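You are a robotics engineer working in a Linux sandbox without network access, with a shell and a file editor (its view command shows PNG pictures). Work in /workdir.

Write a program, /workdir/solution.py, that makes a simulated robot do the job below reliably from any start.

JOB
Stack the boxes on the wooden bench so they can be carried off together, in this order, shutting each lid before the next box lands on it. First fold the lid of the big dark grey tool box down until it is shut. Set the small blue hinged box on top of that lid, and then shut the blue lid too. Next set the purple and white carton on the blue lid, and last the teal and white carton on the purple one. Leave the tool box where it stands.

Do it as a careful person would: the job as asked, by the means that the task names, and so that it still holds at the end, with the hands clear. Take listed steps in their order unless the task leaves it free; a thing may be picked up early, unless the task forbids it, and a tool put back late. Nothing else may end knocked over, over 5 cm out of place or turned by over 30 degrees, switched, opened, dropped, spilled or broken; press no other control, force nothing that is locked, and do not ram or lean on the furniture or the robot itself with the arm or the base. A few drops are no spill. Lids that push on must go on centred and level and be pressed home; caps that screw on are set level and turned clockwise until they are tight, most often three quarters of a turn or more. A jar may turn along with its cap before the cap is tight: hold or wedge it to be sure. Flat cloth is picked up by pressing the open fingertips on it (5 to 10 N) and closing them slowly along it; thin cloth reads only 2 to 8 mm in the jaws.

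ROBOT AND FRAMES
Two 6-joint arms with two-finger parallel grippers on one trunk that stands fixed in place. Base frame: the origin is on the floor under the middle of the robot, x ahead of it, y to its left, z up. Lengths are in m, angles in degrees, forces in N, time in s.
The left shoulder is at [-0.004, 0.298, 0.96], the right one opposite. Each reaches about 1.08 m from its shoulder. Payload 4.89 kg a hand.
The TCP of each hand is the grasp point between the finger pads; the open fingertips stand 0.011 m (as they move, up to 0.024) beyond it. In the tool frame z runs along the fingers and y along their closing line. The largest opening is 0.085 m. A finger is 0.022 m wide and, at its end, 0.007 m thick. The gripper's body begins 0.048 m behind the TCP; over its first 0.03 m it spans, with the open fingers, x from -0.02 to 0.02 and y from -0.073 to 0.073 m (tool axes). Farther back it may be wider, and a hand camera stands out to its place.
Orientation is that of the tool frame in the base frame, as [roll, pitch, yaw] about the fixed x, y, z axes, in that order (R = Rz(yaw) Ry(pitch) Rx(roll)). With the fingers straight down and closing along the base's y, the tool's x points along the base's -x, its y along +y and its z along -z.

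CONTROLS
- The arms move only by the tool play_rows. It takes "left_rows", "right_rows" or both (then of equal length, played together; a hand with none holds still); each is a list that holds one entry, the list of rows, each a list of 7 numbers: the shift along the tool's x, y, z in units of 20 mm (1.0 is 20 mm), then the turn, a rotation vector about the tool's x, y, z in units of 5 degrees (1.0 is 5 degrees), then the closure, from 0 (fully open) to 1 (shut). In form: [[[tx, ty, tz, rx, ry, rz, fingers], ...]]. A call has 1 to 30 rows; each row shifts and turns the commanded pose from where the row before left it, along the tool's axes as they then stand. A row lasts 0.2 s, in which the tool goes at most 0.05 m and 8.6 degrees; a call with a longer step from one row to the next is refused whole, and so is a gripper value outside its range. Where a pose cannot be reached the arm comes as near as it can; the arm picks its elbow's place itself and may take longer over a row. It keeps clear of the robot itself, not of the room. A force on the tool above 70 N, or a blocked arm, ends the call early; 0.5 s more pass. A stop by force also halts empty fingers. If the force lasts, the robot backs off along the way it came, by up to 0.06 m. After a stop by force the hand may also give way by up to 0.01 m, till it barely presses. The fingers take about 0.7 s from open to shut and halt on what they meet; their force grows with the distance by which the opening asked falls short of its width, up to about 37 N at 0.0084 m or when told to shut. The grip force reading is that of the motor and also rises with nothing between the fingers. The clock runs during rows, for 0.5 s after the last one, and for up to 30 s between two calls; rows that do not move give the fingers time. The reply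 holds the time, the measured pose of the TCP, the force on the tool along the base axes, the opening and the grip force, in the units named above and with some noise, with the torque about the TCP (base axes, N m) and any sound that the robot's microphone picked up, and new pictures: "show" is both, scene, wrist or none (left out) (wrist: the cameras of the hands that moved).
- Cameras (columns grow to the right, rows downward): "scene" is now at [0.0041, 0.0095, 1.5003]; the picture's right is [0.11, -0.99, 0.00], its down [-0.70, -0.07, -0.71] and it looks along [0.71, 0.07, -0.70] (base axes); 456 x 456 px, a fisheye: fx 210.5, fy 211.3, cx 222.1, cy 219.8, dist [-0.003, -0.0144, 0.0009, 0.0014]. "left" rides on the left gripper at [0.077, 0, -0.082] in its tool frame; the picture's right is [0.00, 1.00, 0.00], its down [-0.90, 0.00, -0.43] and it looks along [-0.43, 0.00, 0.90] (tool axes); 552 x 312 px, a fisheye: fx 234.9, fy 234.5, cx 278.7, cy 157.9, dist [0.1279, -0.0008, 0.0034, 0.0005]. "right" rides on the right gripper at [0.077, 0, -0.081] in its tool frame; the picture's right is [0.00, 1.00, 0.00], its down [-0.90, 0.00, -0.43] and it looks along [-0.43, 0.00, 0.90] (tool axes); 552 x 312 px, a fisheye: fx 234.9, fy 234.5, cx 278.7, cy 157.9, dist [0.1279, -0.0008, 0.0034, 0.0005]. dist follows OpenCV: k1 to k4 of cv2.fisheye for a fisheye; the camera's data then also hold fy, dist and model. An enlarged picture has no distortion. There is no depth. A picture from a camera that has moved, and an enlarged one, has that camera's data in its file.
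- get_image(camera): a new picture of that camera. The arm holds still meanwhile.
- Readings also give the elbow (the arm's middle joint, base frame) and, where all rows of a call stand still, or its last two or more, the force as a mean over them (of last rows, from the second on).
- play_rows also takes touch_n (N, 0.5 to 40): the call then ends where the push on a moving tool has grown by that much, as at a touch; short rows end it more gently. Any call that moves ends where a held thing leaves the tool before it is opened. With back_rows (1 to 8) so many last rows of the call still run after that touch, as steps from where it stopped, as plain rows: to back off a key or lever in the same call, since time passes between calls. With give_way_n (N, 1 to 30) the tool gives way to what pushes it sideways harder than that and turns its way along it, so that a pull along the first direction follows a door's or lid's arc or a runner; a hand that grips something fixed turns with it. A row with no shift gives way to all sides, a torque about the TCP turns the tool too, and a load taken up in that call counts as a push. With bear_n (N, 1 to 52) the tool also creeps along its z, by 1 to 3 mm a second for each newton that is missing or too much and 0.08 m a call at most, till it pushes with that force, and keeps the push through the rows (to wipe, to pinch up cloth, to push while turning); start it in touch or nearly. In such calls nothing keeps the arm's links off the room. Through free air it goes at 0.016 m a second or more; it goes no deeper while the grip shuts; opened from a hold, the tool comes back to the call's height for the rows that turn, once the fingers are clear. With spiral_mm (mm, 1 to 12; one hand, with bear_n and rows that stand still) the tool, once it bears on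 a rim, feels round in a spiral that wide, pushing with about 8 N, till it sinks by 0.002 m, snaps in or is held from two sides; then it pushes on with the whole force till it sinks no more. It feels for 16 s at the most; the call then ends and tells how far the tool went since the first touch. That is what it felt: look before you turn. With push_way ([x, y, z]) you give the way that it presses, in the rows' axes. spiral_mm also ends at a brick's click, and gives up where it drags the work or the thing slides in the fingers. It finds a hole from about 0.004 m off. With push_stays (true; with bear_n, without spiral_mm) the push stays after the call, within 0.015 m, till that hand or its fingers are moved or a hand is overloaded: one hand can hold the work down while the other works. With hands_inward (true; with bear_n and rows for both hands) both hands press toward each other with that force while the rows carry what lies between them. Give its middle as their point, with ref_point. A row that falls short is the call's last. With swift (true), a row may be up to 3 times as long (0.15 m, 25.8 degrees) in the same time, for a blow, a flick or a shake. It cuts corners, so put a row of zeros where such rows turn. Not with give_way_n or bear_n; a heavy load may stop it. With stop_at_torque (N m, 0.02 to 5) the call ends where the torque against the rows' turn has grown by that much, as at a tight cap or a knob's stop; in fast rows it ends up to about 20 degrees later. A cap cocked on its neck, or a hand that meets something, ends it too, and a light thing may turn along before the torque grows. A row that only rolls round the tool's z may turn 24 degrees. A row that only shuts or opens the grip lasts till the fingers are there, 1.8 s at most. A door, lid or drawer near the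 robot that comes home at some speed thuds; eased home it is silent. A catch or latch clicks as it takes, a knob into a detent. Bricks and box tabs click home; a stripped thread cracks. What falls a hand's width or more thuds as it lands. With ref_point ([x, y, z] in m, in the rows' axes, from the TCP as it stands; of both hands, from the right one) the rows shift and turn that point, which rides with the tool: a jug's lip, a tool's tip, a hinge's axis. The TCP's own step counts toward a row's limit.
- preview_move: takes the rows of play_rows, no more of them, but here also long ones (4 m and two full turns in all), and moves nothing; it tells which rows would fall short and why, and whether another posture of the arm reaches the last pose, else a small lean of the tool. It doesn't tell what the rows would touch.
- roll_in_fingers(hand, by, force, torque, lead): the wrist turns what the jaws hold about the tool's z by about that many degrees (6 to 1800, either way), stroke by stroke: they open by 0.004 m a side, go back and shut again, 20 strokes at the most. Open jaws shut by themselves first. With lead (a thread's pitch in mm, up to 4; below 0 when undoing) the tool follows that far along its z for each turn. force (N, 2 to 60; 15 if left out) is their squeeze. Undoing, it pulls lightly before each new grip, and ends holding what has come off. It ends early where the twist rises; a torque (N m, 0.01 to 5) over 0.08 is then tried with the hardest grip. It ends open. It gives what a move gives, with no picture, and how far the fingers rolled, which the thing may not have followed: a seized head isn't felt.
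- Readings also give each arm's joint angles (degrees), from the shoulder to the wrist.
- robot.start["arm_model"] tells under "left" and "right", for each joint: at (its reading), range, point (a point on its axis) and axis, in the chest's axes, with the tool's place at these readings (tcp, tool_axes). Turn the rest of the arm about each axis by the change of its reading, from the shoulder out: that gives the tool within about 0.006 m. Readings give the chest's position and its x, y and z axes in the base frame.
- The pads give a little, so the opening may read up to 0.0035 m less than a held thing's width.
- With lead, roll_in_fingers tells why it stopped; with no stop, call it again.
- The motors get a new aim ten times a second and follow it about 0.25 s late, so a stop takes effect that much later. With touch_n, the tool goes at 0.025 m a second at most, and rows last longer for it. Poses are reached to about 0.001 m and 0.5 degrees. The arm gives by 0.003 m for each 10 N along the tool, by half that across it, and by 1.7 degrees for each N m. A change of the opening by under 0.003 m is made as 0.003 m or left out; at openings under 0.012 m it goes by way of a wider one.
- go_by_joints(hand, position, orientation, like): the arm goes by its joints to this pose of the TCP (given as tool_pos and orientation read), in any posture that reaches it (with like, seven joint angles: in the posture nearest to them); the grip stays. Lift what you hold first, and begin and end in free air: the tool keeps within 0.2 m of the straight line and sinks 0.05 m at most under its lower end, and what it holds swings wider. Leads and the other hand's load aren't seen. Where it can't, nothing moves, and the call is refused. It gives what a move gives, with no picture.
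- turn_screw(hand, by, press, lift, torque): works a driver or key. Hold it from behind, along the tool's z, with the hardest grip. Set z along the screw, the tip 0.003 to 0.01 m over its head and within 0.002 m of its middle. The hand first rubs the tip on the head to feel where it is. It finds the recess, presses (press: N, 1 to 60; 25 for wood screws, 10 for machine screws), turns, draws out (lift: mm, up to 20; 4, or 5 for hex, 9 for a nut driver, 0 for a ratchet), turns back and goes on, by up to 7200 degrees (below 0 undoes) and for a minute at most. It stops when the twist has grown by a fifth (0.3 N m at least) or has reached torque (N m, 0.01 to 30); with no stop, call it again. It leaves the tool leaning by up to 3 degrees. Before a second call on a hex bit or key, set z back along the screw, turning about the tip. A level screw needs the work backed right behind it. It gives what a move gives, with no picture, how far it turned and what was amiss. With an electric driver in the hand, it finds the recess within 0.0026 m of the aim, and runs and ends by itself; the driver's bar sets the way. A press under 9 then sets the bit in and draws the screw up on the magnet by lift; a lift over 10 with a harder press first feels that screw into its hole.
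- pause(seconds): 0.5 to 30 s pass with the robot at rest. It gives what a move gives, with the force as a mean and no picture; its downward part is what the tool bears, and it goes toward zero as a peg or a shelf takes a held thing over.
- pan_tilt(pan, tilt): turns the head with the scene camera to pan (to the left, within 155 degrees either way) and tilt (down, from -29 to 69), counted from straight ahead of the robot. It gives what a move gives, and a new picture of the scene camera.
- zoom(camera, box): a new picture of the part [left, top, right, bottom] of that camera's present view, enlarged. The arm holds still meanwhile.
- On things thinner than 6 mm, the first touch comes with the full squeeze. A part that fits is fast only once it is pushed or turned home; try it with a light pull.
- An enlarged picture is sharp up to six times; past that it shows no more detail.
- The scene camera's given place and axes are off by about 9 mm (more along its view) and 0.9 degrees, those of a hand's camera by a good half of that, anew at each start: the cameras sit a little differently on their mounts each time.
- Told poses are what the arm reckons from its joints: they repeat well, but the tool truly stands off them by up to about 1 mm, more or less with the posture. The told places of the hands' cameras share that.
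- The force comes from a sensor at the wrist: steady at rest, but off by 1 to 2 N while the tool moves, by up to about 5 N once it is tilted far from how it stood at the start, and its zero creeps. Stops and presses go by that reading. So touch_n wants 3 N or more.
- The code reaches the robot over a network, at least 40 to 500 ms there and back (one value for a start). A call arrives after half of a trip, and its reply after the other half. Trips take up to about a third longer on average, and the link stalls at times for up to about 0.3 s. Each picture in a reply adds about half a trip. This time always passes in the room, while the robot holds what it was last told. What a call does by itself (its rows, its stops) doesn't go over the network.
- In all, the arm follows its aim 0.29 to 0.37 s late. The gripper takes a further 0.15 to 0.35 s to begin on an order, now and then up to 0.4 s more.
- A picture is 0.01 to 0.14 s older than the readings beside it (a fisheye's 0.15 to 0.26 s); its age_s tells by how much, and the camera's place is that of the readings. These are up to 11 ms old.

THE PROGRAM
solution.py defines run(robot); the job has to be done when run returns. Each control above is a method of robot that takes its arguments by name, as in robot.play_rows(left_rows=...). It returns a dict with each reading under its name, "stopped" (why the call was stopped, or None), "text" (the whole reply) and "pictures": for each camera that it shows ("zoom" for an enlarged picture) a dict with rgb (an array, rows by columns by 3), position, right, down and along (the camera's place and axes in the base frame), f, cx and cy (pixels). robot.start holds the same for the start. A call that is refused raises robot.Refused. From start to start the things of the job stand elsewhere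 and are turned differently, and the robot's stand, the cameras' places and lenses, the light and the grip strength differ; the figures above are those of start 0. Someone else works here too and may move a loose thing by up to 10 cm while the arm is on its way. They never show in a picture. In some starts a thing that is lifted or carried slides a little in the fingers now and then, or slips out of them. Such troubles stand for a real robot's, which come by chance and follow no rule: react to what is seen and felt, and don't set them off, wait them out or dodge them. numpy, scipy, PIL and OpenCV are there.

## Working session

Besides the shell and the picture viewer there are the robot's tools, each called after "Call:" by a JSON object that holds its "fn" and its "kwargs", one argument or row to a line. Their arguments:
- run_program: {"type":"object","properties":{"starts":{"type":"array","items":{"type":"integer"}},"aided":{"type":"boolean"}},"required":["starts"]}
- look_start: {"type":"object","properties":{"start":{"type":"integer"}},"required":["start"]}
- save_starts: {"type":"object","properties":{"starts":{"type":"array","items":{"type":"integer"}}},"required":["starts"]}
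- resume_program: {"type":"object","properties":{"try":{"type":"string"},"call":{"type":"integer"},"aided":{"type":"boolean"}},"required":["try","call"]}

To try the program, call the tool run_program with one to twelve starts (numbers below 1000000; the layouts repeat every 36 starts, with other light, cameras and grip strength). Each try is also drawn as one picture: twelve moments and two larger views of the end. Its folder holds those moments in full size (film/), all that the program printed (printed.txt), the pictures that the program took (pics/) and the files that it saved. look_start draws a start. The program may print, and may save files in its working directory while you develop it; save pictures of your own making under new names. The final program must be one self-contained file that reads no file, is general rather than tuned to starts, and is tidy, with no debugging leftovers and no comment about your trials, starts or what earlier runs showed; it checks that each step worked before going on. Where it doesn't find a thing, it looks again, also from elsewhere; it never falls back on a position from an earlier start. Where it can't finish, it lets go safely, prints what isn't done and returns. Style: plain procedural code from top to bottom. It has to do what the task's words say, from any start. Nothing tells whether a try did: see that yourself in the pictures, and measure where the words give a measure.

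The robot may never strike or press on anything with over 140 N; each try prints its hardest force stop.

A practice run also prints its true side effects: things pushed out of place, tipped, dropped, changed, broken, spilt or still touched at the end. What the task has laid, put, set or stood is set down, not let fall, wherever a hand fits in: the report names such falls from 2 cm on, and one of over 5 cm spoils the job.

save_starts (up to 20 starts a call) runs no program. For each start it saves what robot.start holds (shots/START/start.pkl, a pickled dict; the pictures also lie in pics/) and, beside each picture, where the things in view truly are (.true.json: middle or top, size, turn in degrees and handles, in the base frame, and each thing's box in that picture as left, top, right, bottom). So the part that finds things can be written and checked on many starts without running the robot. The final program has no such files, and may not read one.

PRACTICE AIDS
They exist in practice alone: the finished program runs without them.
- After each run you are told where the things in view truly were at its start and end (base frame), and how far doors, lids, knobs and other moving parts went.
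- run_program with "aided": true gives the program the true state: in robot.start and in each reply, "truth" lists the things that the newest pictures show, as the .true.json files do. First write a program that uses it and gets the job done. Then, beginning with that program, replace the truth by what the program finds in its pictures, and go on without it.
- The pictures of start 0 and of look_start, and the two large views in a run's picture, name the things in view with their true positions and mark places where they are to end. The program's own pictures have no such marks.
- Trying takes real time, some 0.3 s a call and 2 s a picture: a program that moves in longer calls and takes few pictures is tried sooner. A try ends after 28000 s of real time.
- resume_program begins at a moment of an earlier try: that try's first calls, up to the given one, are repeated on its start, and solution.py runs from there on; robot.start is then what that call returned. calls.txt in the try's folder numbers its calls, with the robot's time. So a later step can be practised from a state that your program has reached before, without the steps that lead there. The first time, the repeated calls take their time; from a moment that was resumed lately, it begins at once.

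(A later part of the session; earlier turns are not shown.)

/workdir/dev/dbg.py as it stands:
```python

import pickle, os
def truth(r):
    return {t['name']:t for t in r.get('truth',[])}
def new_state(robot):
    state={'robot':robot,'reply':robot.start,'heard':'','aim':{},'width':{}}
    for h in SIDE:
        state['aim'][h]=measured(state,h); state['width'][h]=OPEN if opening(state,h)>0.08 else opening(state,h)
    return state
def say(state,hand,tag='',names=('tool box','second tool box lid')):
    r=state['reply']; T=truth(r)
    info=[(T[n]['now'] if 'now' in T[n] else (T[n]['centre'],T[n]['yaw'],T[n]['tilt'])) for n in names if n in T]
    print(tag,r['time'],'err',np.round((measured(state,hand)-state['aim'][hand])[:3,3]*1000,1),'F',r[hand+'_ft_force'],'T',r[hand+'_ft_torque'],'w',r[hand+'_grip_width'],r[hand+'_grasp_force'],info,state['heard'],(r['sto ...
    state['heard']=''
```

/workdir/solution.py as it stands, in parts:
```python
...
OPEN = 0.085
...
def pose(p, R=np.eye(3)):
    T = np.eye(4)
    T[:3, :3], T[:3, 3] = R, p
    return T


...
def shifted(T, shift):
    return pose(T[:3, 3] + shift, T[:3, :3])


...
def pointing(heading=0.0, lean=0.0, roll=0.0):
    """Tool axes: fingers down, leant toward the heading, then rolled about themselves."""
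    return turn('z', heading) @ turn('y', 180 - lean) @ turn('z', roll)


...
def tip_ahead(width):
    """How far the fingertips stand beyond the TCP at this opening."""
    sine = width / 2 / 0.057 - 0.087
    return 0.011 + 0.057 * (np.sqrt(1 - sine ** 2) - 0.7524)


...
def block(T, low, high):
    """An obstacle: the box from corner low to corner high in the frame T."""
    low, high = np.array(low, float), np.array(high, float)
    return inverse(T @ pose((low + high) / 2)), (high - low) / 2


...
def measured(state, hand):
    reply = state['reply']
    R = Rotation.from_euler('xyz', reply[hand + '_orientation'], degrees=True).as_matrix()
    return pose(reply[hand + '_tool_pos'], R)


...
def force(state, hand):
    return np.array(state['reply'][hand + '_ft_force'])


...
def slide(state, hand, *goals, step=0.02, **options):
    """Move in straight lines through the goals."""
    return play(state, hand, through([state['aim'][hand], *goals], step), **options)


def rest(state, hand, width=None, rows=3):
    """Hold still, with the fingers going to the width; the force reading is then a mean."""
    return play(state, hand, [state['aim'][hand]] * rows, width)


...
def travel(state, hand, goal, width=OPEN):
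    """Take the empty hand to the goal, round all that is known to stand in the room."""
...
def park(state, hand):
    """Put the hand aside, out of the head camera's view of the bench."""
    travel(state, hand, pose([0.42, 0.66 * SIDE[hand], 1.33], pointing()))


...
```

```bash
cd /workdir && ls runs && head -c 7000 runs/009_start31/printed.txt
```

```text
003_start0
004_start0
005_start0
006_start0
007_start0
008_start0
008_start31
009_start31
at 10.5 err [-0.   0.  -0.2] F [-2.6, 4.1, -2.2] T [-0.14, -0.42, -0.59] w 0.0403 0.1 [([0.678, 0.1, 0.961], -90.0, 0), 105.0]  
pinch 13.2 err [-0.1 -0.3 -1.7] F [-3.1, 2.7, -3.3] T [-0.16, -0.12, -0.47] w 0.0056 23.2 [([0.678, 0.1, 0.962], -90.0, 0), 105.0]  
a95 14.8 err [-0.2  0.  -1.6] F [-1.8, 3.1, -12.0] T [-0.1, -0.17, -0.54] w 0.0043 21.7 [([0.678, 0.1, 0.962], -90.0, 0), 94.8]  
a85 16.5 err [ 0.9  0.7 -0.8] F [0.0, 5.4, -12.4] T [-0.02, -0.23, -0.54] w 0.004 21.1 [([0.676, 0.1, 0.962], -90.0, 0), 85.8]  
a75 18.1 err [0.1 0.3 2.1] F [0.4, 2.7, -3.1] T [0.01, -0.76, -0.42] w 0.0043 21.5 [([0.658, 0.1, 0.962], -90.0, 0), 80.9]  
a65 19.8 err [-1.5  0.   5.3] F [-2.4, 4.1, 5.8] T [0.05, -0.86, -0.62] w 0.0059 23.8 [([0.658, 0.1, 0.962], -90.0, 0), 70.8]  
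a55 21.4 err [-4.  -0.2  8.7] F [-7.7, 4.1, 11.4] T [0.12, -1.07, -0.47] w 0.0077 24.5 [([0.658, 0.1, 0.962], -90.0, 0), 60.9]  
open 90 0.014 23.2 err [-3.  -0.2  3.4] F [-6.6, 4.1, 6.1] T [0.05, -0.7, -0.41] w 0.0164 4.6 [([0.658, 0.1, 0.962], -90.0, 0), 61.2]  
open 85 0.018 24.9 err [-2.2 -0.2  2.6] F [-5.3, 4.1, 3.7] T [0.0, -0.71, -0.47] w 0.0195 3.9 [([0.658, 0.1, 0.962], -90.0, 0), 62.0]  
open 78 0.025 26.2 err [-1.   0.3  0.6] F [-2.4, 3.1, -0.9] T [-0.09, -0.46, -0.5] w 0.0251 1.0 [([0.658, 0.1, 0.962], -90.0, 0), 63.3]  
open 70 0.035 27.4 err [ 0.2  0.3 -0.3] F [-2.1, 2.2, -3.5] T [-0.18, -0.48, -0.35] w 0.0353 0.9 [([0.658, 0.1, 0.962], -90.0, 0), 57.3]  
open 62 0.050 28.9 err [ 0.2 -0.1 -0.1] F [-2.2, 2.9, -3.2] T [-0.23, -0.43, -0.38] w 0.0505 0.8 [([0.657, 0.1, 0.962], -90.0, 0), 58.0]  
open 60 0.065 30.3 err [-0.1 -0.2 -0. ] F [-2.7, 2.7, -3.6] T [-0.23, -0.57, -0.36] w 0.0657 0.1 [([0.657, 0.1, 0.962], -90.0, 0), 58.1]  
open 60 0.085 32.0 err [-0.1  0.2  0.2] F [-2.5, 2.9, -2.6] T [-0.24, -0.46, -0.37] w 0.0853 0.0 [([0.657, 0.1, 0.962], -90.0, 0), 58.1]  
a45 33.8 err [ 0.2 -0.3 -0.6] F [-2.1, 2.2, -2.3] T [-0.2, -0.31, -0.29] w 0.0853 0.0 [([0.657, 0.1, 0.962], -90.0, 0), 47.9]  
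a30 36.1 err [ 0.2  0.  -0.5] F [-1.9, 2.2, -3.2] T [-0.18, -0.39, -0.25] w 0.0853 0.2 [([0.657, 0.1, 0.962], -90.0, 0), 32.8]  
a20 37.9 err [-0.4 -0.3 -0.4] F [-2.2, 2.5, -2.5] T [-0.22, -0.3, -0.25] w 0.0853 0.1 [([0.657, 0.1, 0.962], -90.0, 0), 23.1]  
a12 39.6 err [-0.8 -0.1 -0.3] F [-4.9, 2.8, -2.9] T [-0.25, -0.37, -0.28] w 0.0853 0.2 [([0.658, 0.1, 0.962], -90.0, 0), 15.3]  
a7 41.0 err [-1.3 -0.3 -0.7] F [-5.1, 2.3, -2.6] T [-0.19, -0.28, -0.17] w 0.0853 0.2 [([0.658, 0.1, 0.962], -90.0, 0), 10.2]  
out 42.3 err [-0.1 -0.4 -0.8] F [-1.4, 1.9, -3.7] T [-0.23, -0.35, -0.21] w 0.0853 0.1 [([0.658, 0.1, 0.962], -90.0, 0), 9.6]  
out 43.5 err [ 0.2  0.  -1.4] F [-2.0, 2.5, -3.7] T [-0.15, -0.38, -0.23] w 0.0853 0.1 [([0.658, 0.1, 0.962], -90.0, 0), 8.8]  
out 44.8 err [-0.5  0.1 -1. ] F [-1.9, 1.4, -3.2] T [-0.1, -0.34, -0.16] w 0.0853 0.1 [([0.658, 0.1, 0.962], -90.0, 0), 7.9]  
out 46.0 err [-0.1  0.2 -1. ] F [-2.3, 2.1, -3.4] T [-0.18, -0.37, -0.21] w 0.0853 0.1 [([0.658, 0.1, 0.962], -90.0, 0), 7.2]  
out 47.3 err [ 0.1  0.1 -0.8] F [-2.2, 2.3, -3.4] T [-0.23, -0.37, -0.25] w 0.0853 0.1 [([0.658, 0.1, 0.962], -90.0, 0), 6.5]  
out 49.5 err [0.  0.3 0.1] F [-1.7, 2.2, -0.8] T [-0.21, -0.27, -0.25] w 0.0853 0.1 [([0.657, 0.1, 0.962], -90.0, 0), 2.3]  
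```

```bash
cd /workdir && ls runs/*/pics | head -120; cat shots/0/pics/000_scene.true.json | head -c 5000
```

```text
runs/003_start0/pics:
000_left.json
000_left.png
000_right.json
000_right.png
000_scene.json
000_scene.png
001_left.json
001_left.png
002_right.json
002_right.png
007_scene.json
007_scene.png
008_zoom.json
008_zoom.png
009_zoom.json
009_zoom.png
010_zoom.json
010_zoom.png
011_zoom.json
011_zoom.png
012_zoom.json
012_zoom.png
013_left.json
013_left.png
015_zoom.json
015_zoom.png
016_right.json
016_right.png
017_zoom.json
017_zoom.png

runs/004_start0/pics:
000_left.json
000_left.png
000_right.json
000_right.png
000_scene.json
000_scene.png
001_scene.json
001_scene.png
005_right.json
005_right.png
006_zoom.json
006_zoom.png
007_right.json
007_right.png
008_zoom.json
008_zoom.png
012_right.json
012_right.png
013_zoom.json
013_zoom.png
014_left.json
014_left.png
015_zoom.json
015_zoom.png

runs/005_start0/pics:
000_left.json
000_left.png
000_right.json
000_right.png
000_scene.json
000_scene.png
001_scene.json
001_scene.png
023_scene.json
023_scene.png
024_zoom.json
024_zoom.png
029_scene.json
029_scene.png
030_zoom.json
030_zoom.png

runs/006_start0/pics:
000_left.json
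000_left.png
000_right.json
000_right.png
000_scene.json
000_scene.png
001_scene.json
001_scene.png
017_right.json
017_right.png
018_zoom.json
018_zoom.png
036_right.json
036_right.png
037_zoom.json
037_zoom.png
041_scene.json
041_scene.png
042_zoom.json
042_zoom.png
043_right.json
043_right.png
044_zoom.json
044_zoom.png
066_right.json
066_right.png
067_scene.json
067_scene.png
068_zoom.json
068_zoom.png

runs/007_start0/pics:
000_left.json
000_left.png
000_right.json
000_right.png
000_scene.json
000_scene.png
001_scene.json
001_scene.png
042_scene.json
042_scene.png
043_zoom.json
{"time_s": 0.0, "things": [{"name": "second tool box lid", "centre": [0.99, 0.1, 1.117], "handles": [[0.982, 0.1, 1.229]], "moves": "turns", "axis": [0.0, 1.0, 0.0], "pivot": [0.921, 0.1, 1.024], "now": 105.0, "shut_open": [0.0, 105.0], "box": [178, 116, 267, 161]}, {"name": "lunch box", "centre": [0.695, -0.445, 0.921], "size": [0.21, 0.138, 0.043], "yaw": 81.0, "tilt": 0, "foot_top_z": [0.9, 0.943], "box": [312, 196, 351, 229]}, {"name": "lunch box lid", "centre": [0.584, -0.428, 1.01], "handles": [[0.583, -0.428, 1.081]], "moves": "turns", "axis": [-0.15, -0.99, 0.0], "pivot": [0.625, -0.434, 0.944], "now": 105.0, "shut_open": [0.0, 105.0], "box": [317, 195, 371, 227]}, {"name": "staple carton", "centre": [0.975, 0.422, 0.922], "size": [0.09, 0.06, 0.045], "yaw": 49.0, "tilt": 0, "foot_top_z": [0.9, 0.945], "box": [156, 161, 174, 178]}, {"name": "anchor carton", "centre": [0.713, 0.374, 0.922], "size": [0.09, 0.06, 0.045], "yaw": 113.0, "tilt": 0, "foot_top_z": [0.9, 0.945], "box": [147, 190, 169, 208]}]}
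```

View /workdir/start0/pics/000_scene.png

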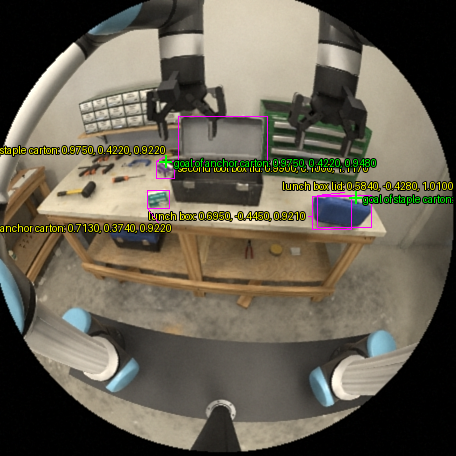

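```bash
cd /workdir && ls runs/007_start0 runs/007_start0/film; cat start0/pics/000_scene.json | head -c 1500; ls start0/pics
```

```text
runs/007_start0:
calls.txt
film
film.png
pics
printed.txt
solution.py

runs/007_start0/film:
00_0s.png
01_1s.png
02_16s.png
03_22s.png
04_27s.png
05_37s.png
06_43s.png
07_55s.png
08_60s.png
09_65s.png
10_82s.png
11_85s.png
{"position": [0.0041, 0.0095, 1.5003], "right": [0.1053, -0.9944, 0.0], "down": [-0.7008, -0.0742, -0.7095], "along": [0.7055, 0.0747, -0.7048], "f": 210.5, "cx": 222.1, "cy": 219.8, "fy": 211.3, "dist": [-0.003, -0.0144, 0.0009, 0.0014], "model": "fisheye", "age_s": 0.175}000_left.json
000_left.png
000_right.json
000_right.png
000_scene.json
000_scene.png
```

View /workdir/runs/007_start0/film.png

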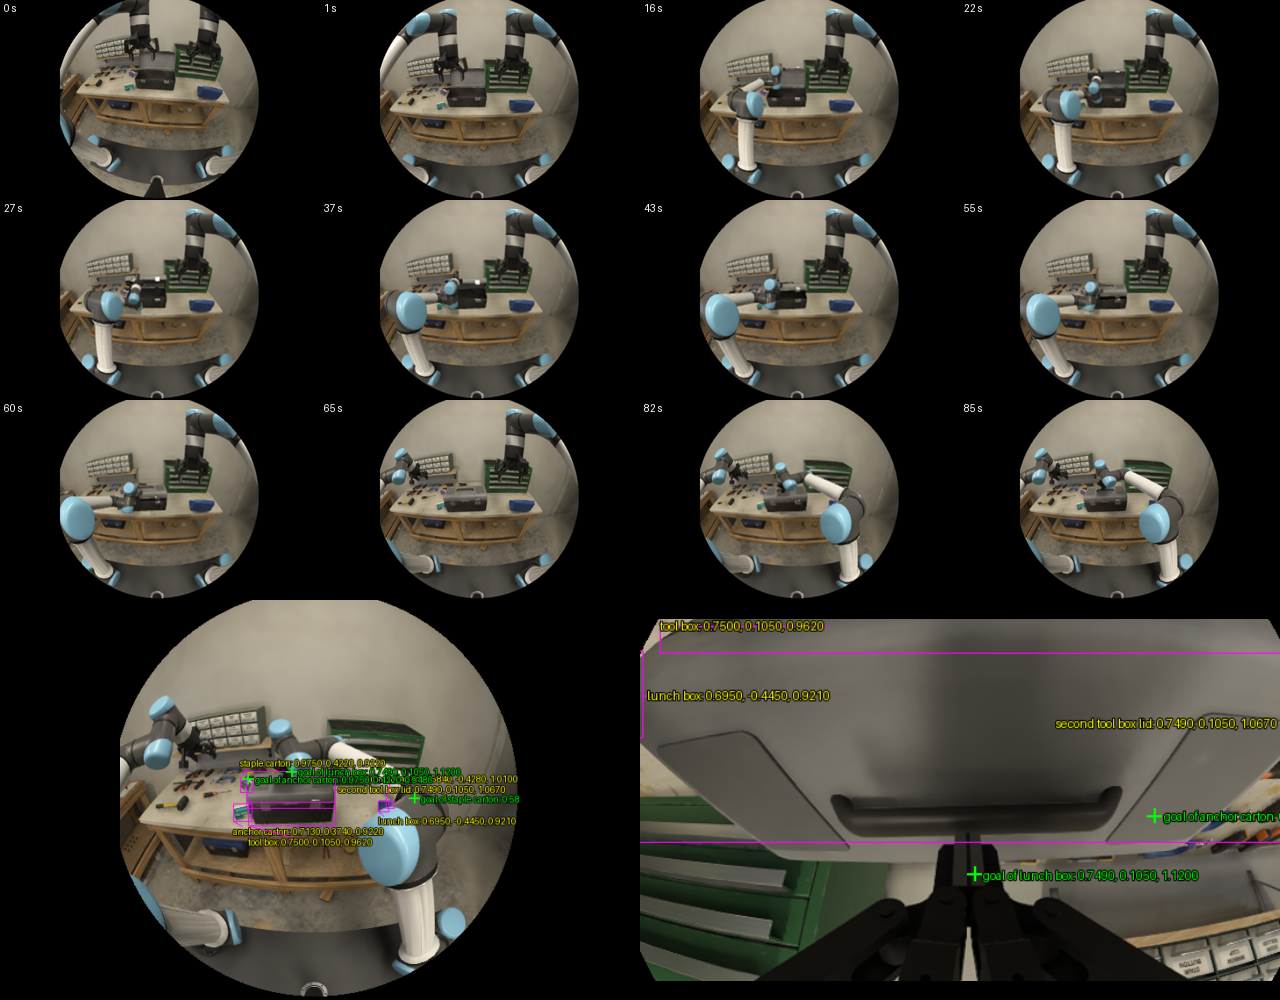

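```bash
cd /workdir && tail -n 30 runs/007_start0/printed.txt | cut -c1-260; echo ----; tail -n 40 runs/006_start0/printed.txt | cut -c1-260; ls dev pics
```

```text
     {'box lids': (23.9,), 'ool boxt': ([0.785, 0.103, 0.962], -87.0, 0)}
l 46.8 err [-0.1  1.   0.8] F [-2.7, 1.1, -2.1] T [0.07, -0.13, -0.05] w 0.085 2.8 
  hold [0.7411, 0.163, 1.0931] F [-2.5, 1.3, -2.3] T [0.03, -0.12, -0.09] w 0.085 1.9 None []
     {'box lids': (14.4,), 'ool boxt': ([0.79, 0.104, 0.962], -88.0, 0)}
l 50.0 err [-0.3  0.2  5. ] F [-4.5, 1.8, 5.6] T [0.1, -1.2, -0.12] w 0.0839 0.0 
  hold [0.7394, 0.1622, 1.0776] F [-4.0, 3.3, 5.5] T [0.17, -1.17, -0.1] w 0.0839 0.0 None []
     {'box lids': (9.6,), 'ool boxt': ([0.795, 0.103, 0.962], -88.0, 0)}
l 53.2 err [ 2.1 -0.1  2.9] F [4.8, 1.2, 8.3] T [0.34, -2.13, -0.18] w 0.0831 0.1 
     {'box lids': (9.3,), 'ool boxt': ([0.793, 0.102, 0.962], -88.0, 0)}
l 54.9 err [-0.3  0.6  2.5] F [5.3, 0.8, 12.4] T [0.98, -2.62, -0.04] w 0.0827 0.1 
     {'box lids': (9.2,), 'ool boxt': ([0.786, 0.102, 0.962], -88.0, 0)}
l 56.3 err [-0.7  0.   1.8] F [4.3, 1.9, 14.6] T [1.23, -2.96, -0.06] w 0.0839 0.1 
     {'box lids': (9.1,), 'ool boxt': ([0.781, 0.102, 0.962], -88.0, 0)}
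l 57.7 err [ 0.7 -1.6 -2. ] F [7.1, -0.9, 10.3] T [0.31, -2.41, -0.07] w 0.0866 2.6 
     {'box lids': (7.5,), 'ool boxt': ([0.781, 0.102, 0.962], -88.0, 0)}
l 60.1 err [ 0.5  0.4 -1.9] F [4.5, 0.0, 6.1] T [-0.03, -1.81, 0.21] w 0.0862 2.7 
     {'box lids': (7.5,), 'ool boxt': ([0.762, 0.104, 0.962], -87.0, 0)}
l 65.0 err [14.6 -1.4  5.4] F [0.5, 0.6, 0.2] T [0.0, 0.02, -0.08] w 0.0846 0.1 
r 69.3 err [-15.1  -8.4  -0.1] F [1.7, -0.5, -2.8] T [0.03, 0.12, 0.08] w 0.085 0.0 
r 72.2 err [-0.  -0.6  0.4] F [1.8, 0.0, -1.9] T [-0.05, 0.15, 0.06] w 0.0 26.9 
  hold [0.7291, 0.0994, 1.1357] F [1.4, 0.2, -2.7] T [-0.07, 0.05, 0.05] w 0.0 27.0 None []
r 76.4 err [-0.3 -0.6 44.5] F [1.2, 0.8, -2.0] T [-0.18, 0.09, -0.03] w 0.0 27.2 stopped in row 9 (right hand): the force on the tool changed by as much as was asked; the commanded pose now lies on the row's line, as far along as the tool got
   TEXT ["stopped in row 9 (right hand): the force on the tool changed by as much as was asked; the commanded pose now lies on the row's line, as far along as the tool got"]
     {'box lids': (2.2,), 'ool boxt': ([0.749, 0.105, 0.962], -87.0, 0)}
r 82.3 err [-2.3 -0.4 40. ] F [-3.6, 0.0, 1.2] T [-0.15, 0.2, 0.0] w 0.0 27.1 stopped in row 25 (right hand): the force on the tool changed by as much as was asked; the commanded pose now lies on the row's line, as far along as the tool got
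   TEXT ['heard: click', "stopped in row 25 (right hand): the force on the tool changed by as much as was asked; the commanded pose now lies on the row's line, as far along as the tool got"]
     {'box lids': (-0.0,), 'ool boxt': ([0.75, 0.105, 0.962], -87.0, 0)}
  hold [0.7279, 0.0998, 1.1155] F [-0.8, 0.2, 0.5] T [-0.17, 0.14, -0.01] w 0.0 26.4 None []
r 85.2 err [ 1.3  0.  -2.1] F [1.7, -0.1, -3.2] T [-0.05, 0.07, 0.05] w 0.0 27.4 
     {'box lids': (-0.0,), 'ool boxt': ([0.75, 0.105, 0.962], -87.0, 0)}
----
l 46.1 err [-0.3  0.2 -0.4] F [-3.1, 3.1, -1.8] T [0.14, -0.06, -0.17] w 0.085 0.4 
  hold [0.7335, 0.1621, 1.0837] F [-3.1, 3.2, -1.6] T [0.14, -0.02, -0.16] w 0.085 1.0 None []
     {'box lids': (6.7,), 'nch boxl': ([0.695, -0.445, 0.921], 81.0, 0), 'box lidl': (105.0,), 'ool boxt': ([0.798, 0.103, 0.962], -87.0, 0)}
l 49.7 err [0.7 0.3 0.4] F [-2.8, 1.6, -2.0] T [0.1, 0.0, -0.12] w 0.085 0.4 
  hold [0.7336, 0.1623, 1.0743] F [-2.7, 2.0, -1.9] T [0.12, -0.01, -0.1] w 0.085 0.6 None []
     {'box lids': (4.0,), 'nch boxl': ([0.695, -0.445, 0.921], 81.0, 0), 'box lidl': (105.0,), 'ool boxt': ([0.799, 0.103, 0.962], -87.0, 0)}
l 56.0 err [ 1.2 -0.3 -0.5] F [3.8, 0.5, -2.0] T [0.06, -0.1, -0.08] w 0.085 0.0 
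     {'box lids': (7.2,), 'nch boxl': ([0.695, -0.445, 0.921], 81.0, 0), 'box lidl': (105.0,), 'ool boxt': ([0.752, 0.105, 0.962], -86.0, 0)}
l 59.6 err [ 1.8 -0.2 -0.9] F [1.9, 0.1, -16.5] T [3.3, -0.11, 0.43] w 0.0854 0.8 
r 64.1 err [-1.  -0.1 -2.2] F [1.2, 0.0, -2.5] T [-0.05, 0.05, 0.03] w 0.085 0.0 
r 68.4 err [-1.1  0.9  3.9] F [0.8, 0.0, 0.1] T [-0.01, 0.12, 0.0] w 0.0 29.9 
r 70.4 err [ 0.2 -0.5  0.4] F [1.9, 0.6, -2.4] T [-0.13, 0.15, -0.01] w 0.0 29.6 
  hold [0.5076, -0.4159, 1.0551] F [1.8, 0.3, -2.7] T [-0.11, 0.1, 0.01] w 0.0 30.0 None []
r 74.3 err [0.3 0.2 0.4] F [0.8, -0.5, -3.1] T [-0.03, -0.04, 0.07] w 0.0 29.9 
     {'box lids': (105.0,), 'nch boxl': ([0.695, -0.445, 0.921], 81.0, 0), 'box lidl': (105.0,), 'ool boxt': ([0.536, 0.253, 1.029], -38.0, 15)}
r 75.7 err [-1.1 -0.1  0.2] F [1.4, 0.3, -2.9] T [-0.14, 0.09, -0.02] w 0.0 29.1 
     {'box lids': (105.0,), 'nch boxl': ([0.695, -0.445, 0.922], 81.0, 0), 'box lidl': (104.9,), 'ool boxt': ([0.536, 0.253, 1.029], -38.0, 15)}
r 77.3 err [ 0.6 -0.3 -0.6] F [0.5, 0.6, -2.7] T [-0.17, 0.0, -0.01] w 0.0 27.1 
     {'box lids': (105.0,), 'nch boxl': ([0.695, -0.445, 0.922], 81.0, 0), 'box lidl': (99.2,), 'ool boxt': ([0.536, 0.253, 1.029], -38.0, 15)}
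r 79.3 err [-0.  -0.   0.8] F [0.7, 0.7, -2.7] T [-0.18, 0.0, -0.01] w 0.0 30.0 
     {'box lids': (105.0,), 'nch boxl': ([0.695, -0.445, 0.922], 81.0, 0), 'box lidl': (89.9,), 'ool boxt': ([0.536, 0.253, 1.029], -38.0, 15)}
r 81.6 err [ 0.2  0.  -0.1] F [1.0, 0.4, -3.7] T [-0.15, -0.05, 0.0] w 0.0 29.8 
     {'box lids': (105.0,), 'nch boxl': ([0.695, -0.445, 0.922], 81.0, 0), 'box lidl': (80.4,), 'ool boxt': ([0.536, 0.253, 1.029], -38.0, 15)}
r 83.7 err [-0.7  0.2 -0.3] F [1.9, 0.1, -2.7] T [-0.08, 0.11, 0.02] w 0.0 30.4 
     {'box lids': (105.0,), 'nch boxl': ([0.695, -0.445, 0.922], 81.0, 0), 'box lidl': (71.4,), 'ool boxt': ([0.536, 0.253, 1.029], -38.0, 15)}
r 85.7 err [-0.3  0.3  0.6] F [0.5, 0.3, -3.5] T [-0.14, -0.1, 0.02] w 0.0 29.6 
     {'box lids': (105.0,), 'nch boxl': ([0.695, -0.445, 0.922], 81.0, 0), 'box lidl': (2.6,), 'ool boxt': ([0.536, 0.253, 1.029], -38.0, 15)}
r 87.7 err [ 0.7 -0.1  0.1] F [1.2, 0.5, -2.3] T [-0.14, 0.07, 0.01] w 0.0 29.5 
     {'box lids': (105.0,), 'nch boxl': ([0.695, -0.445, 0.922], 81.0, 0), 'box lidl': (2.6,), 'ool boxt': ([0.536, 0.253, 1.029], -38.0, 15)}
r 90.2 err [-0.5  0.2 -0.3] F [1.1, 0.8, -3.1] T [-0.19, -0.01, -0.03] w 0.0 30.0 
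     {'box lids': (105.0,), 'nch boxl': ([0.695, -0.445, 0.922], 81.0, 0), 'box lidl': (2.6,), 'ool boxt': ([0.536, 0.253, 1.029], -38.0, 15)}
r 93.1 err [-0.   0.5 -0. ] F [1.8, 0.3, -3.0] T [-0.15, 0.08, 0.01] w 0.0 29.9 
     {'box lids': (105.0,), 'nch boxl': ([0.695, -0.445, 0.922], 81.0, 0), 'box lidl': (2.6,), 'ool boxt': ([0.536, 0.253, 1.029], -38.0, 15)}
r 95.5 err [-0.5 -0.6  0.8] F [1.5, 0.2, -2.5] T [-0.11, 0.09, 0.02] w 0.0 29.8 
     {'box lids': (105.0,), 'nch boxl': ([0.695, -0.445, 0.922], 81.0, 0), 'box lidl': (2.6,), 'ool boxt': ([0.536, 0.253, 1.029], -38.0, 15)}
r 98.2 err [-1.8  0.3 24.9] F [1.4, 0.3, -1.5] T [-0.08, 0.06, 0.04] w 0.0 27.2 stopped in row 9 (right hand): the force on the tool changed by as much as was asked; the commanded pose now lies on the row's line, as far along as the tool got
   TEXT ['heard: click', "stopped in row 9 (right hand): the force on the tool changed by as much as was asked; the commanded pose now lies on the row's line, as far along as the tool got"]
     {'box lids': (105.0,), 'nch boxl': ([0.695, -0.445, 0.922], 81.0, 0), 'box lidl': (-0.0,), 'ool boxt': ([0.533, 0.269, 1.018], -38.0, 17)}
r 100.5 err [ 0.2 -0.8  0. ] F [1.5, 0.8, -2.8] T [-0.17, 0.07, -0.03] w 0.085 0.0 
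     {'box lids': (105.0,), 'nch boxl': ([0.695, -0.445, 0.922], 81.0, 0), 'box lidl': (-0.0,), 'ool boxt': ([0.533, 0.266, 1.019], -38.0, 17)}
dev:
base.py
dbg.py
e1.py
e2.py
e3.py
e4.py
e5.py
e6.py
e7.py
kin.py
mont.py
util.py
viz.py

pics:
```

```bash
cd /workdir && tail -n 5 runs/007_start0/calls.txt | cut -c1-200; tail -n 4 runs/009_start31/calls.txt | cut -c1-200; ls runs/007_start0/pics; cat dev/mont.py
```

```text
37 73.8 s play_rows
38 76.4 s play_rows
39 82.3 s play_rows
40 83.9 s play_rows
41 85.2 s play_rows
25 44.8 s play_rows
26 46.0 s play_rows
27 47.3 s play_rows
28 49.5 s play_rows
000_left.json
000_left.png
000_right.json
000_right.png
000_scene.json
000_scene.png
001_scene.json
001_scene.png
042_scene.json
042_scene.png
043_zoom.json
043_zoom.png
044_right.json
044_right.png
045_zoom.json
045_zoom.png
import sys
from PIL import Image, ImageDraw
def mont(files, out, cols=3, size=None):
    ims=[Image.open(f).convert('RGB') if isinstance(f,str) else f for f in files]
    if size: ims=[im.resize((size,int(im.height*size/im.width)),Image.LANCZOS) for im in ims]
    w=max(i.width for i in ims); h=max(i.height for i in ims)
    rows=(len(ims)+cols-1)//cols
    M=Image.new('RGB',(w*cols,h*rows))
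    for k,im in enumerate(ims):
        M.paste(im,((k%cols)*w,(k//cols)*h))
        if isinstance(files[k],str): ImageDraw.Draw(M).text(((k%cols)*w+3,(k//cols)*h+3),'/'.join(files[k].split('/')[-3::2]),fill=(255,255,0))
    M.save(out)
if __name__=='__main__':
    mont(sys.argv[4:],sys.argv[1],int(sys.argv[2]),int(sys.argv[3]) or None)
```

```bash
cd /workdir && cat > dev/e8.py <<'EOF'
def obstacles(state,hand): return [block(np.eye(4),[0.52,-1,0],[1.5,1.5,0.9]),block(np.eye(4),[0.54,-0.11,0.9],[0.78,0.31,1.125])]
def run(robot):
    state=new_state(robot); hand='left'
    slide(state,hand,shifted(state['aim'][hand],[-0.08,0,0.0]))
    slide(state,hand,shifted(state['aim'][hand],[0,0,0.12]))
    c=np.array([0.657,0.1,0])
    R=pointing(0,0,180-15)
    R=pointing(0,0,0)
    travel(state,hand,pose(c+[0,0.05,1.2],R),0)
    def probe(dx,dy,n=4,z0=1.16):
        slide(state,hand,pose(c+[dx,dy,z0],R))
        rest(state,hand)
        f0=force(state,hand)
        s=slide(state,hand,pose(c+[dx,dy,1.08],R),step=0.004,touch_n=n)
        rest(state,hand)
        print('probe',dx,dy,np.round(measured(state,hand)[:3,3]-c-[0,0,tip_ahead(0)],4),np.round(force(state,hand)-f0,1),state['heard'],{k:(v.get('now'),v['centre']) for k,v in truth(state['reply']).items() if 'tool' in k});state['heard']=''
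        slide(state,hand,pose(c+[dx,dy,z0],R))
    probe(-0.07,0,25)
    for dx,dy in [(0,0),(0,0.06),(0,0.08),(0,0.09),(0,0.10),(0,0.12),(0,0.15),(0,0.18),(0,0.195),(0.07,0.15),(-0.07,0.15),(-0.095,0.15),(0.015,0),(0.02,0),(0.025,0),(-0.015,0),(-0.02,0),(-0.025,0),(0.05,0)]:
        probe(dx,dy)
    travel(state,hand,pose(c+[0.08,0.1,1.22],pointing(0,0,0)),OPEN)
    robot.get_image(camera='left')
    travel(state,hand,pose(c+[0.0,0.26,1.14],pointing(-70,55,180)),OPEN) if False else None
    park(state,hand)
    robot.pan_tilt(pan=5,tilt=35)
    robot.zoom(camera='scene',box=[160,160,290,290])
EOF
cat src/10* src/20* src/30* dev/dbg.py dev/e8.py > solution.py
```

```text
(no output)
```

Call:
{"fn": "resume_program", "kwargs": {
  "try": "009_start31",
  "call": 28,
  "aided": true
}}

```text
start 31: the program ran to its end; ended at 255 s after 108 calls; force stops 0; side effects: none; picture: runs/010_start31/film.png
truly, at the start (base frame, m): second tool box lid middle [0.853, 0.1, 1.117], turned to 105.0 degrees (shut 0.0, open 105.0); lunch box middle [0.739, -0.427, 0.921], turned 132.0 degrees; lunch box lid middle [0.656, -0.502, 1.01], turned to 105.0 degrees (shut 0.0, open 105.0); staple carton middle [0.623, 0.621, 0.922], turned -172.0 degrees; anchor carton middle [0.921, 0.38, 0.922], turned 113.0 degrees
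truly, at the end (base frame, m): second tool box lid middle [0.657, 0.1, 1.067], turned to -0.0 degrees (shut 0.0, open 105.0); lunch box middle [0.739, -0.427, 0.921], turned 132.0 degrees; lunch box lid middle [0.656, -0.502, 1.01], turned to 105.0 degrees (shut 0.0, open 105.0); staple carton middle [0.623, 0.621, 0.922], turned -172.0 degrees; anchor carton middle [0.921, 0.38, 0.922], turned 113.0 degrees
truly, parts that move: second tool box lid turns from 0 (shut) to 105 (open) degrees: 105 at the start, -0 to 105 on the way, -0 at the end; lunch box lid turns from 0 (shut) to 105 (open) degrees: 105 at the start, 105 to 105 on the way, 105 at the end; key blank drawer slides from 0 (shut) to 160 (open) mm: -0 at the start, -0 to -0 on the way, -0 at the end; cord cleat drawer slides from 0 (shut) to 160 (open) mm: 0 at the start, 0 to 0 on the way, 0 at the end; mending plate drawer slides from 0 (shut) to 160 (open) mm: -0 at the start, -0 to -0 on the way, -0 at the end
.000e-04  9.030e-02  1.082e+00] [ 0.1  0.5 -0.6]  {'second tool box lid': (-0.0, [0.657, 0.1, 1.067]), 'tool box': (None, [0.658, 0.1, 0.962])}
probe 0 0.1 [4.0000e-04 9.9400e-02 1.0786e+00] [ 1.1  0.  -0.1]  {'second tool box lid': (-0.0, [0.657, 0.1, 1.067]), 'tool box': (None, [0.658, 0.1, 0.962])}
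probe 0 0.12 [0.     0.12   1.0787] [0.1 0.3 0.7]  {'second tool box lid': (-0.0, [0.657, 0.1, 1.067]), 'tool box': (None, [0.658, 0.1, 0.962])}
probe 0 0.15 [-3.0000e-04  1.4980e-01  1.0787e+00] [ 0.5 -0.4  0.7]  {'second tool box lid': (-0.0, [0.657, 0.1, 1.067]), 'tool box': (None, [0.658, 0.1, 0.962])}
probe 0 0.18 [-3.0000e-04  1.7970e-01  1.0787e+00] [0.1 0.5 0.7]  {'second tool box lid': (-0.0, [0.657, 0.1, 1.067]), 'tool box': (None, [0.658, 0.1, 0.962])}
probe 0 0.195 [0.     0.1956 1.0786] [0.2 0.6 0.9]  {'second tool box lid': (-0.0, [0.657, 0.1, 1.067]), 'tool box': (None, [0.658, 0.1, 0.962])}
probe 0.07 0.15 [0.0702 0.1498 1.0787] [0.7 0.2 0.6]  {'second tool box lid': (-0.0, [0.657, 0.1, 1.067]), 'tool box': (None, [0.658, 0.1, 0.962])}
probe -0.07 0.15 [-0.07    0.1498  1.0787] [-0.4 -0.1  0.7]  {'second tool box lid': (-0.0, [0.657, 0.1, 1.067]), 'tool box': (None, [0.658, 0.1, 0.962])}
probe -0.095 0.15 [-0.095   0.1502  1.0784] [-0.1  0.5 -0.3]  {'second tool box lid': (-0.0, [0.657, 0.1, 1.067]), 'tool box': (None, [0.658, 0.1, 0.962])}
probe 0.015 0 [ 1.4700e-02 -3.0000e-04  1.0974e+00] [ 0.7 -0.5  1. ]  {'second tool box lid': (-0.0, [0.657, 0.1, 1.067]), 'tool box': (None, [0.658, 0.1, 0.962])}
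probe 0.02 0 [2.0400e-02 1.0000e-04 1.0957e+00] [-0.4  0.1  1.2]  {'second tool box lid': (-0.0, [0.657, 0.1, 1.067]), 'tool box': (None, [0.658, 0.1, 0.962])}
probe 0.025 0 [ 2.4600e-02 -1.0000e-04  1.0785e+00] [-0.3  1.1  0.3]  {'second tool box lid': (-0.0, [0.657, 0.1, 1.067]), 'tool box': (None, [0.658, 0.1, 0.962])}
probe -0.015 0 [-1.480e-02 -1.000e-04  1.097e+00] [0.  0.4 1.1]  {'second tool box lid': (-0.0, [0.657, 0.1, 1.067]), 'tool box': (None, [0.658, 0.1, 0.962])}
probe -0.02 0 [-0.0203  0.      1.095 ] [ 0.2  0.1 -0.1]  {'second tool box lid': (-0.0, [0.657, 0.1, 1.067]), 'tool box': (None, [0.658, 0.1, 0.962])}
probe -0.025 0 [-2.4200e-02  1.0000e-04  1.0786e+00] [-0.1  0.3  0.6]  {'second tool box lid': (-0.0, [0.657, 0.1, 1.067]), 'tool box': (None, [0.658, 0.1, 0.962])}
probe 0.05 0 [4.9800e-02 8.0000e-04 1.0784e+00] [-0.3  0.3  1.1]  {'second tool box lid': (-0.0, [0.657, 0.1, 1.067]), 'tool box': (None, [0.658, 0.1, 0.962])}
```

```bash
cd /workdir && cut -c1-100 runs/010_start31/printed.txt; ls runs/010_start31/pics; python3 dev/mont.py pics/m.png 2 700 runs/010_start31/pics/*_left.png runs/010_start31/pics/*zoom.png runs/007_start0/pics/045_zoom.png
```

```text
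probe -0.07 0 [-7.0300e-02 -8.0000e-04  1.0786e+00] [-0.8  0.1  1.5] heard: click {'second tool box 
probe 0 0 [ 3.0000e-04 -3.0000e-04  1.0975e+00] [0.6 0.4 0.5]  {'second tool box lid': (-0.0, [0.657
probe 0 0.06 [6.0000e-04 6.0100e-02 1.0974e+00] [ 0.6 -0.7  0.1]  {'second tool box lid': (-0.0, [0.
probe 0 0.08 [-3.0000e-04  8.0200e-02  1.0927e+00] [-0.1  0.6  0.1]  {'second tool box lid': (-0.0, 
probe 0 0.09 [-1.000e-04  9.030e-02  1.082e+00] [ 0.1  0.5 -0.6]  {'second tool box lid': (-0.0, [0.
probe 0 0.1 [4.0000e-04 9.9400e-02 1.0786e+00] [ 1.1  0.  -0.1]  {'second tool box lid': (-0.0, [0.6
probe 0 0.12 [0.     0.12   1.0787] [0.1 0.3 0.7]  {'second tool box lid': (-0.0, [0.657, 0.1, 1.067
probe 0 0.15 [-3.0000e-04  1.4980e-01  1.0787e+00] [ 0.5 -0.4  0.7]  {'second tool box lid': (-0.0, 
probe 0 0.18 [-3.0000e-04  1.7970e-01  1.0787e+00] [0.1 0.5 0.7]  {'second tool box lid': (-0.0, [0.
probe 0 0.195 [0.     0.1956 1.0786] [0.2 0.6 0.9]  {'second tool box lid': (-0.0, [0.657, 0.1, 1.06
probe 0.07 0.15 [0.0702 0.1498 1.0787] [0.7 0.2 0.6]  {'second tool box lid': (-0.0, [0.657, 0.1, 1.
probe -0.07 0.15 [-0.07    0.1498  1.0787] [-0.4 -0.1  0.7]  {'second tool box lid': (-0.0, [0.657, 
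probe -0.095 0.15 [-0.095   0.1502  1.0784] [-0.1  0.5 -0.3]  {'second tool box lid': (-0.0, [0.657,
probe 0.015 0 [ 1.4700e-02 -3.0000e-04  1.0974e+00] [ 0.7 -0.5  1. ]  {'second tool box lid': (-0.0,
probe 0.02 0 [2.0400e-02 1.0000e-04 1.0957e+00] [-0.4  0.1  1.2]  {'second tool box lid': (-0.0, [0.
probe 0.025 0 [ 2.4600e-02 -1.0000e-04  1.0785e+00] [-0.3  1.1  0.3]  {'second tool box lid': (-0.0,
probe -0.015 0 [-1.480e-02 -1.000e-04  1.097e+00] [0.  0.4 1.1]  {'second tool box lid': (-0.0, [0.6
probe -0.02 0 [-0.0203  0.      1.095 ] [ 0.2  0.1 -0.1]  {'second tool box lid': (-0.0, [0.657, 0.1
probe -0.025 0 [-2.4200e-02  1.0000e-04  1.0786e+00] [-0.1  0.3  0.6]  {'second tool box lid': (-0.0
probe 0.05 0 [4.9800e-02 8.0000e-04 1.0784e+00] [-0.3  0.3  1.1]  {'second tool box lid': (-0.0, [0.
164_left.json
164_left.png
167_scene.json
167_scene.png
168_zoom.json
168_zoom.png
```

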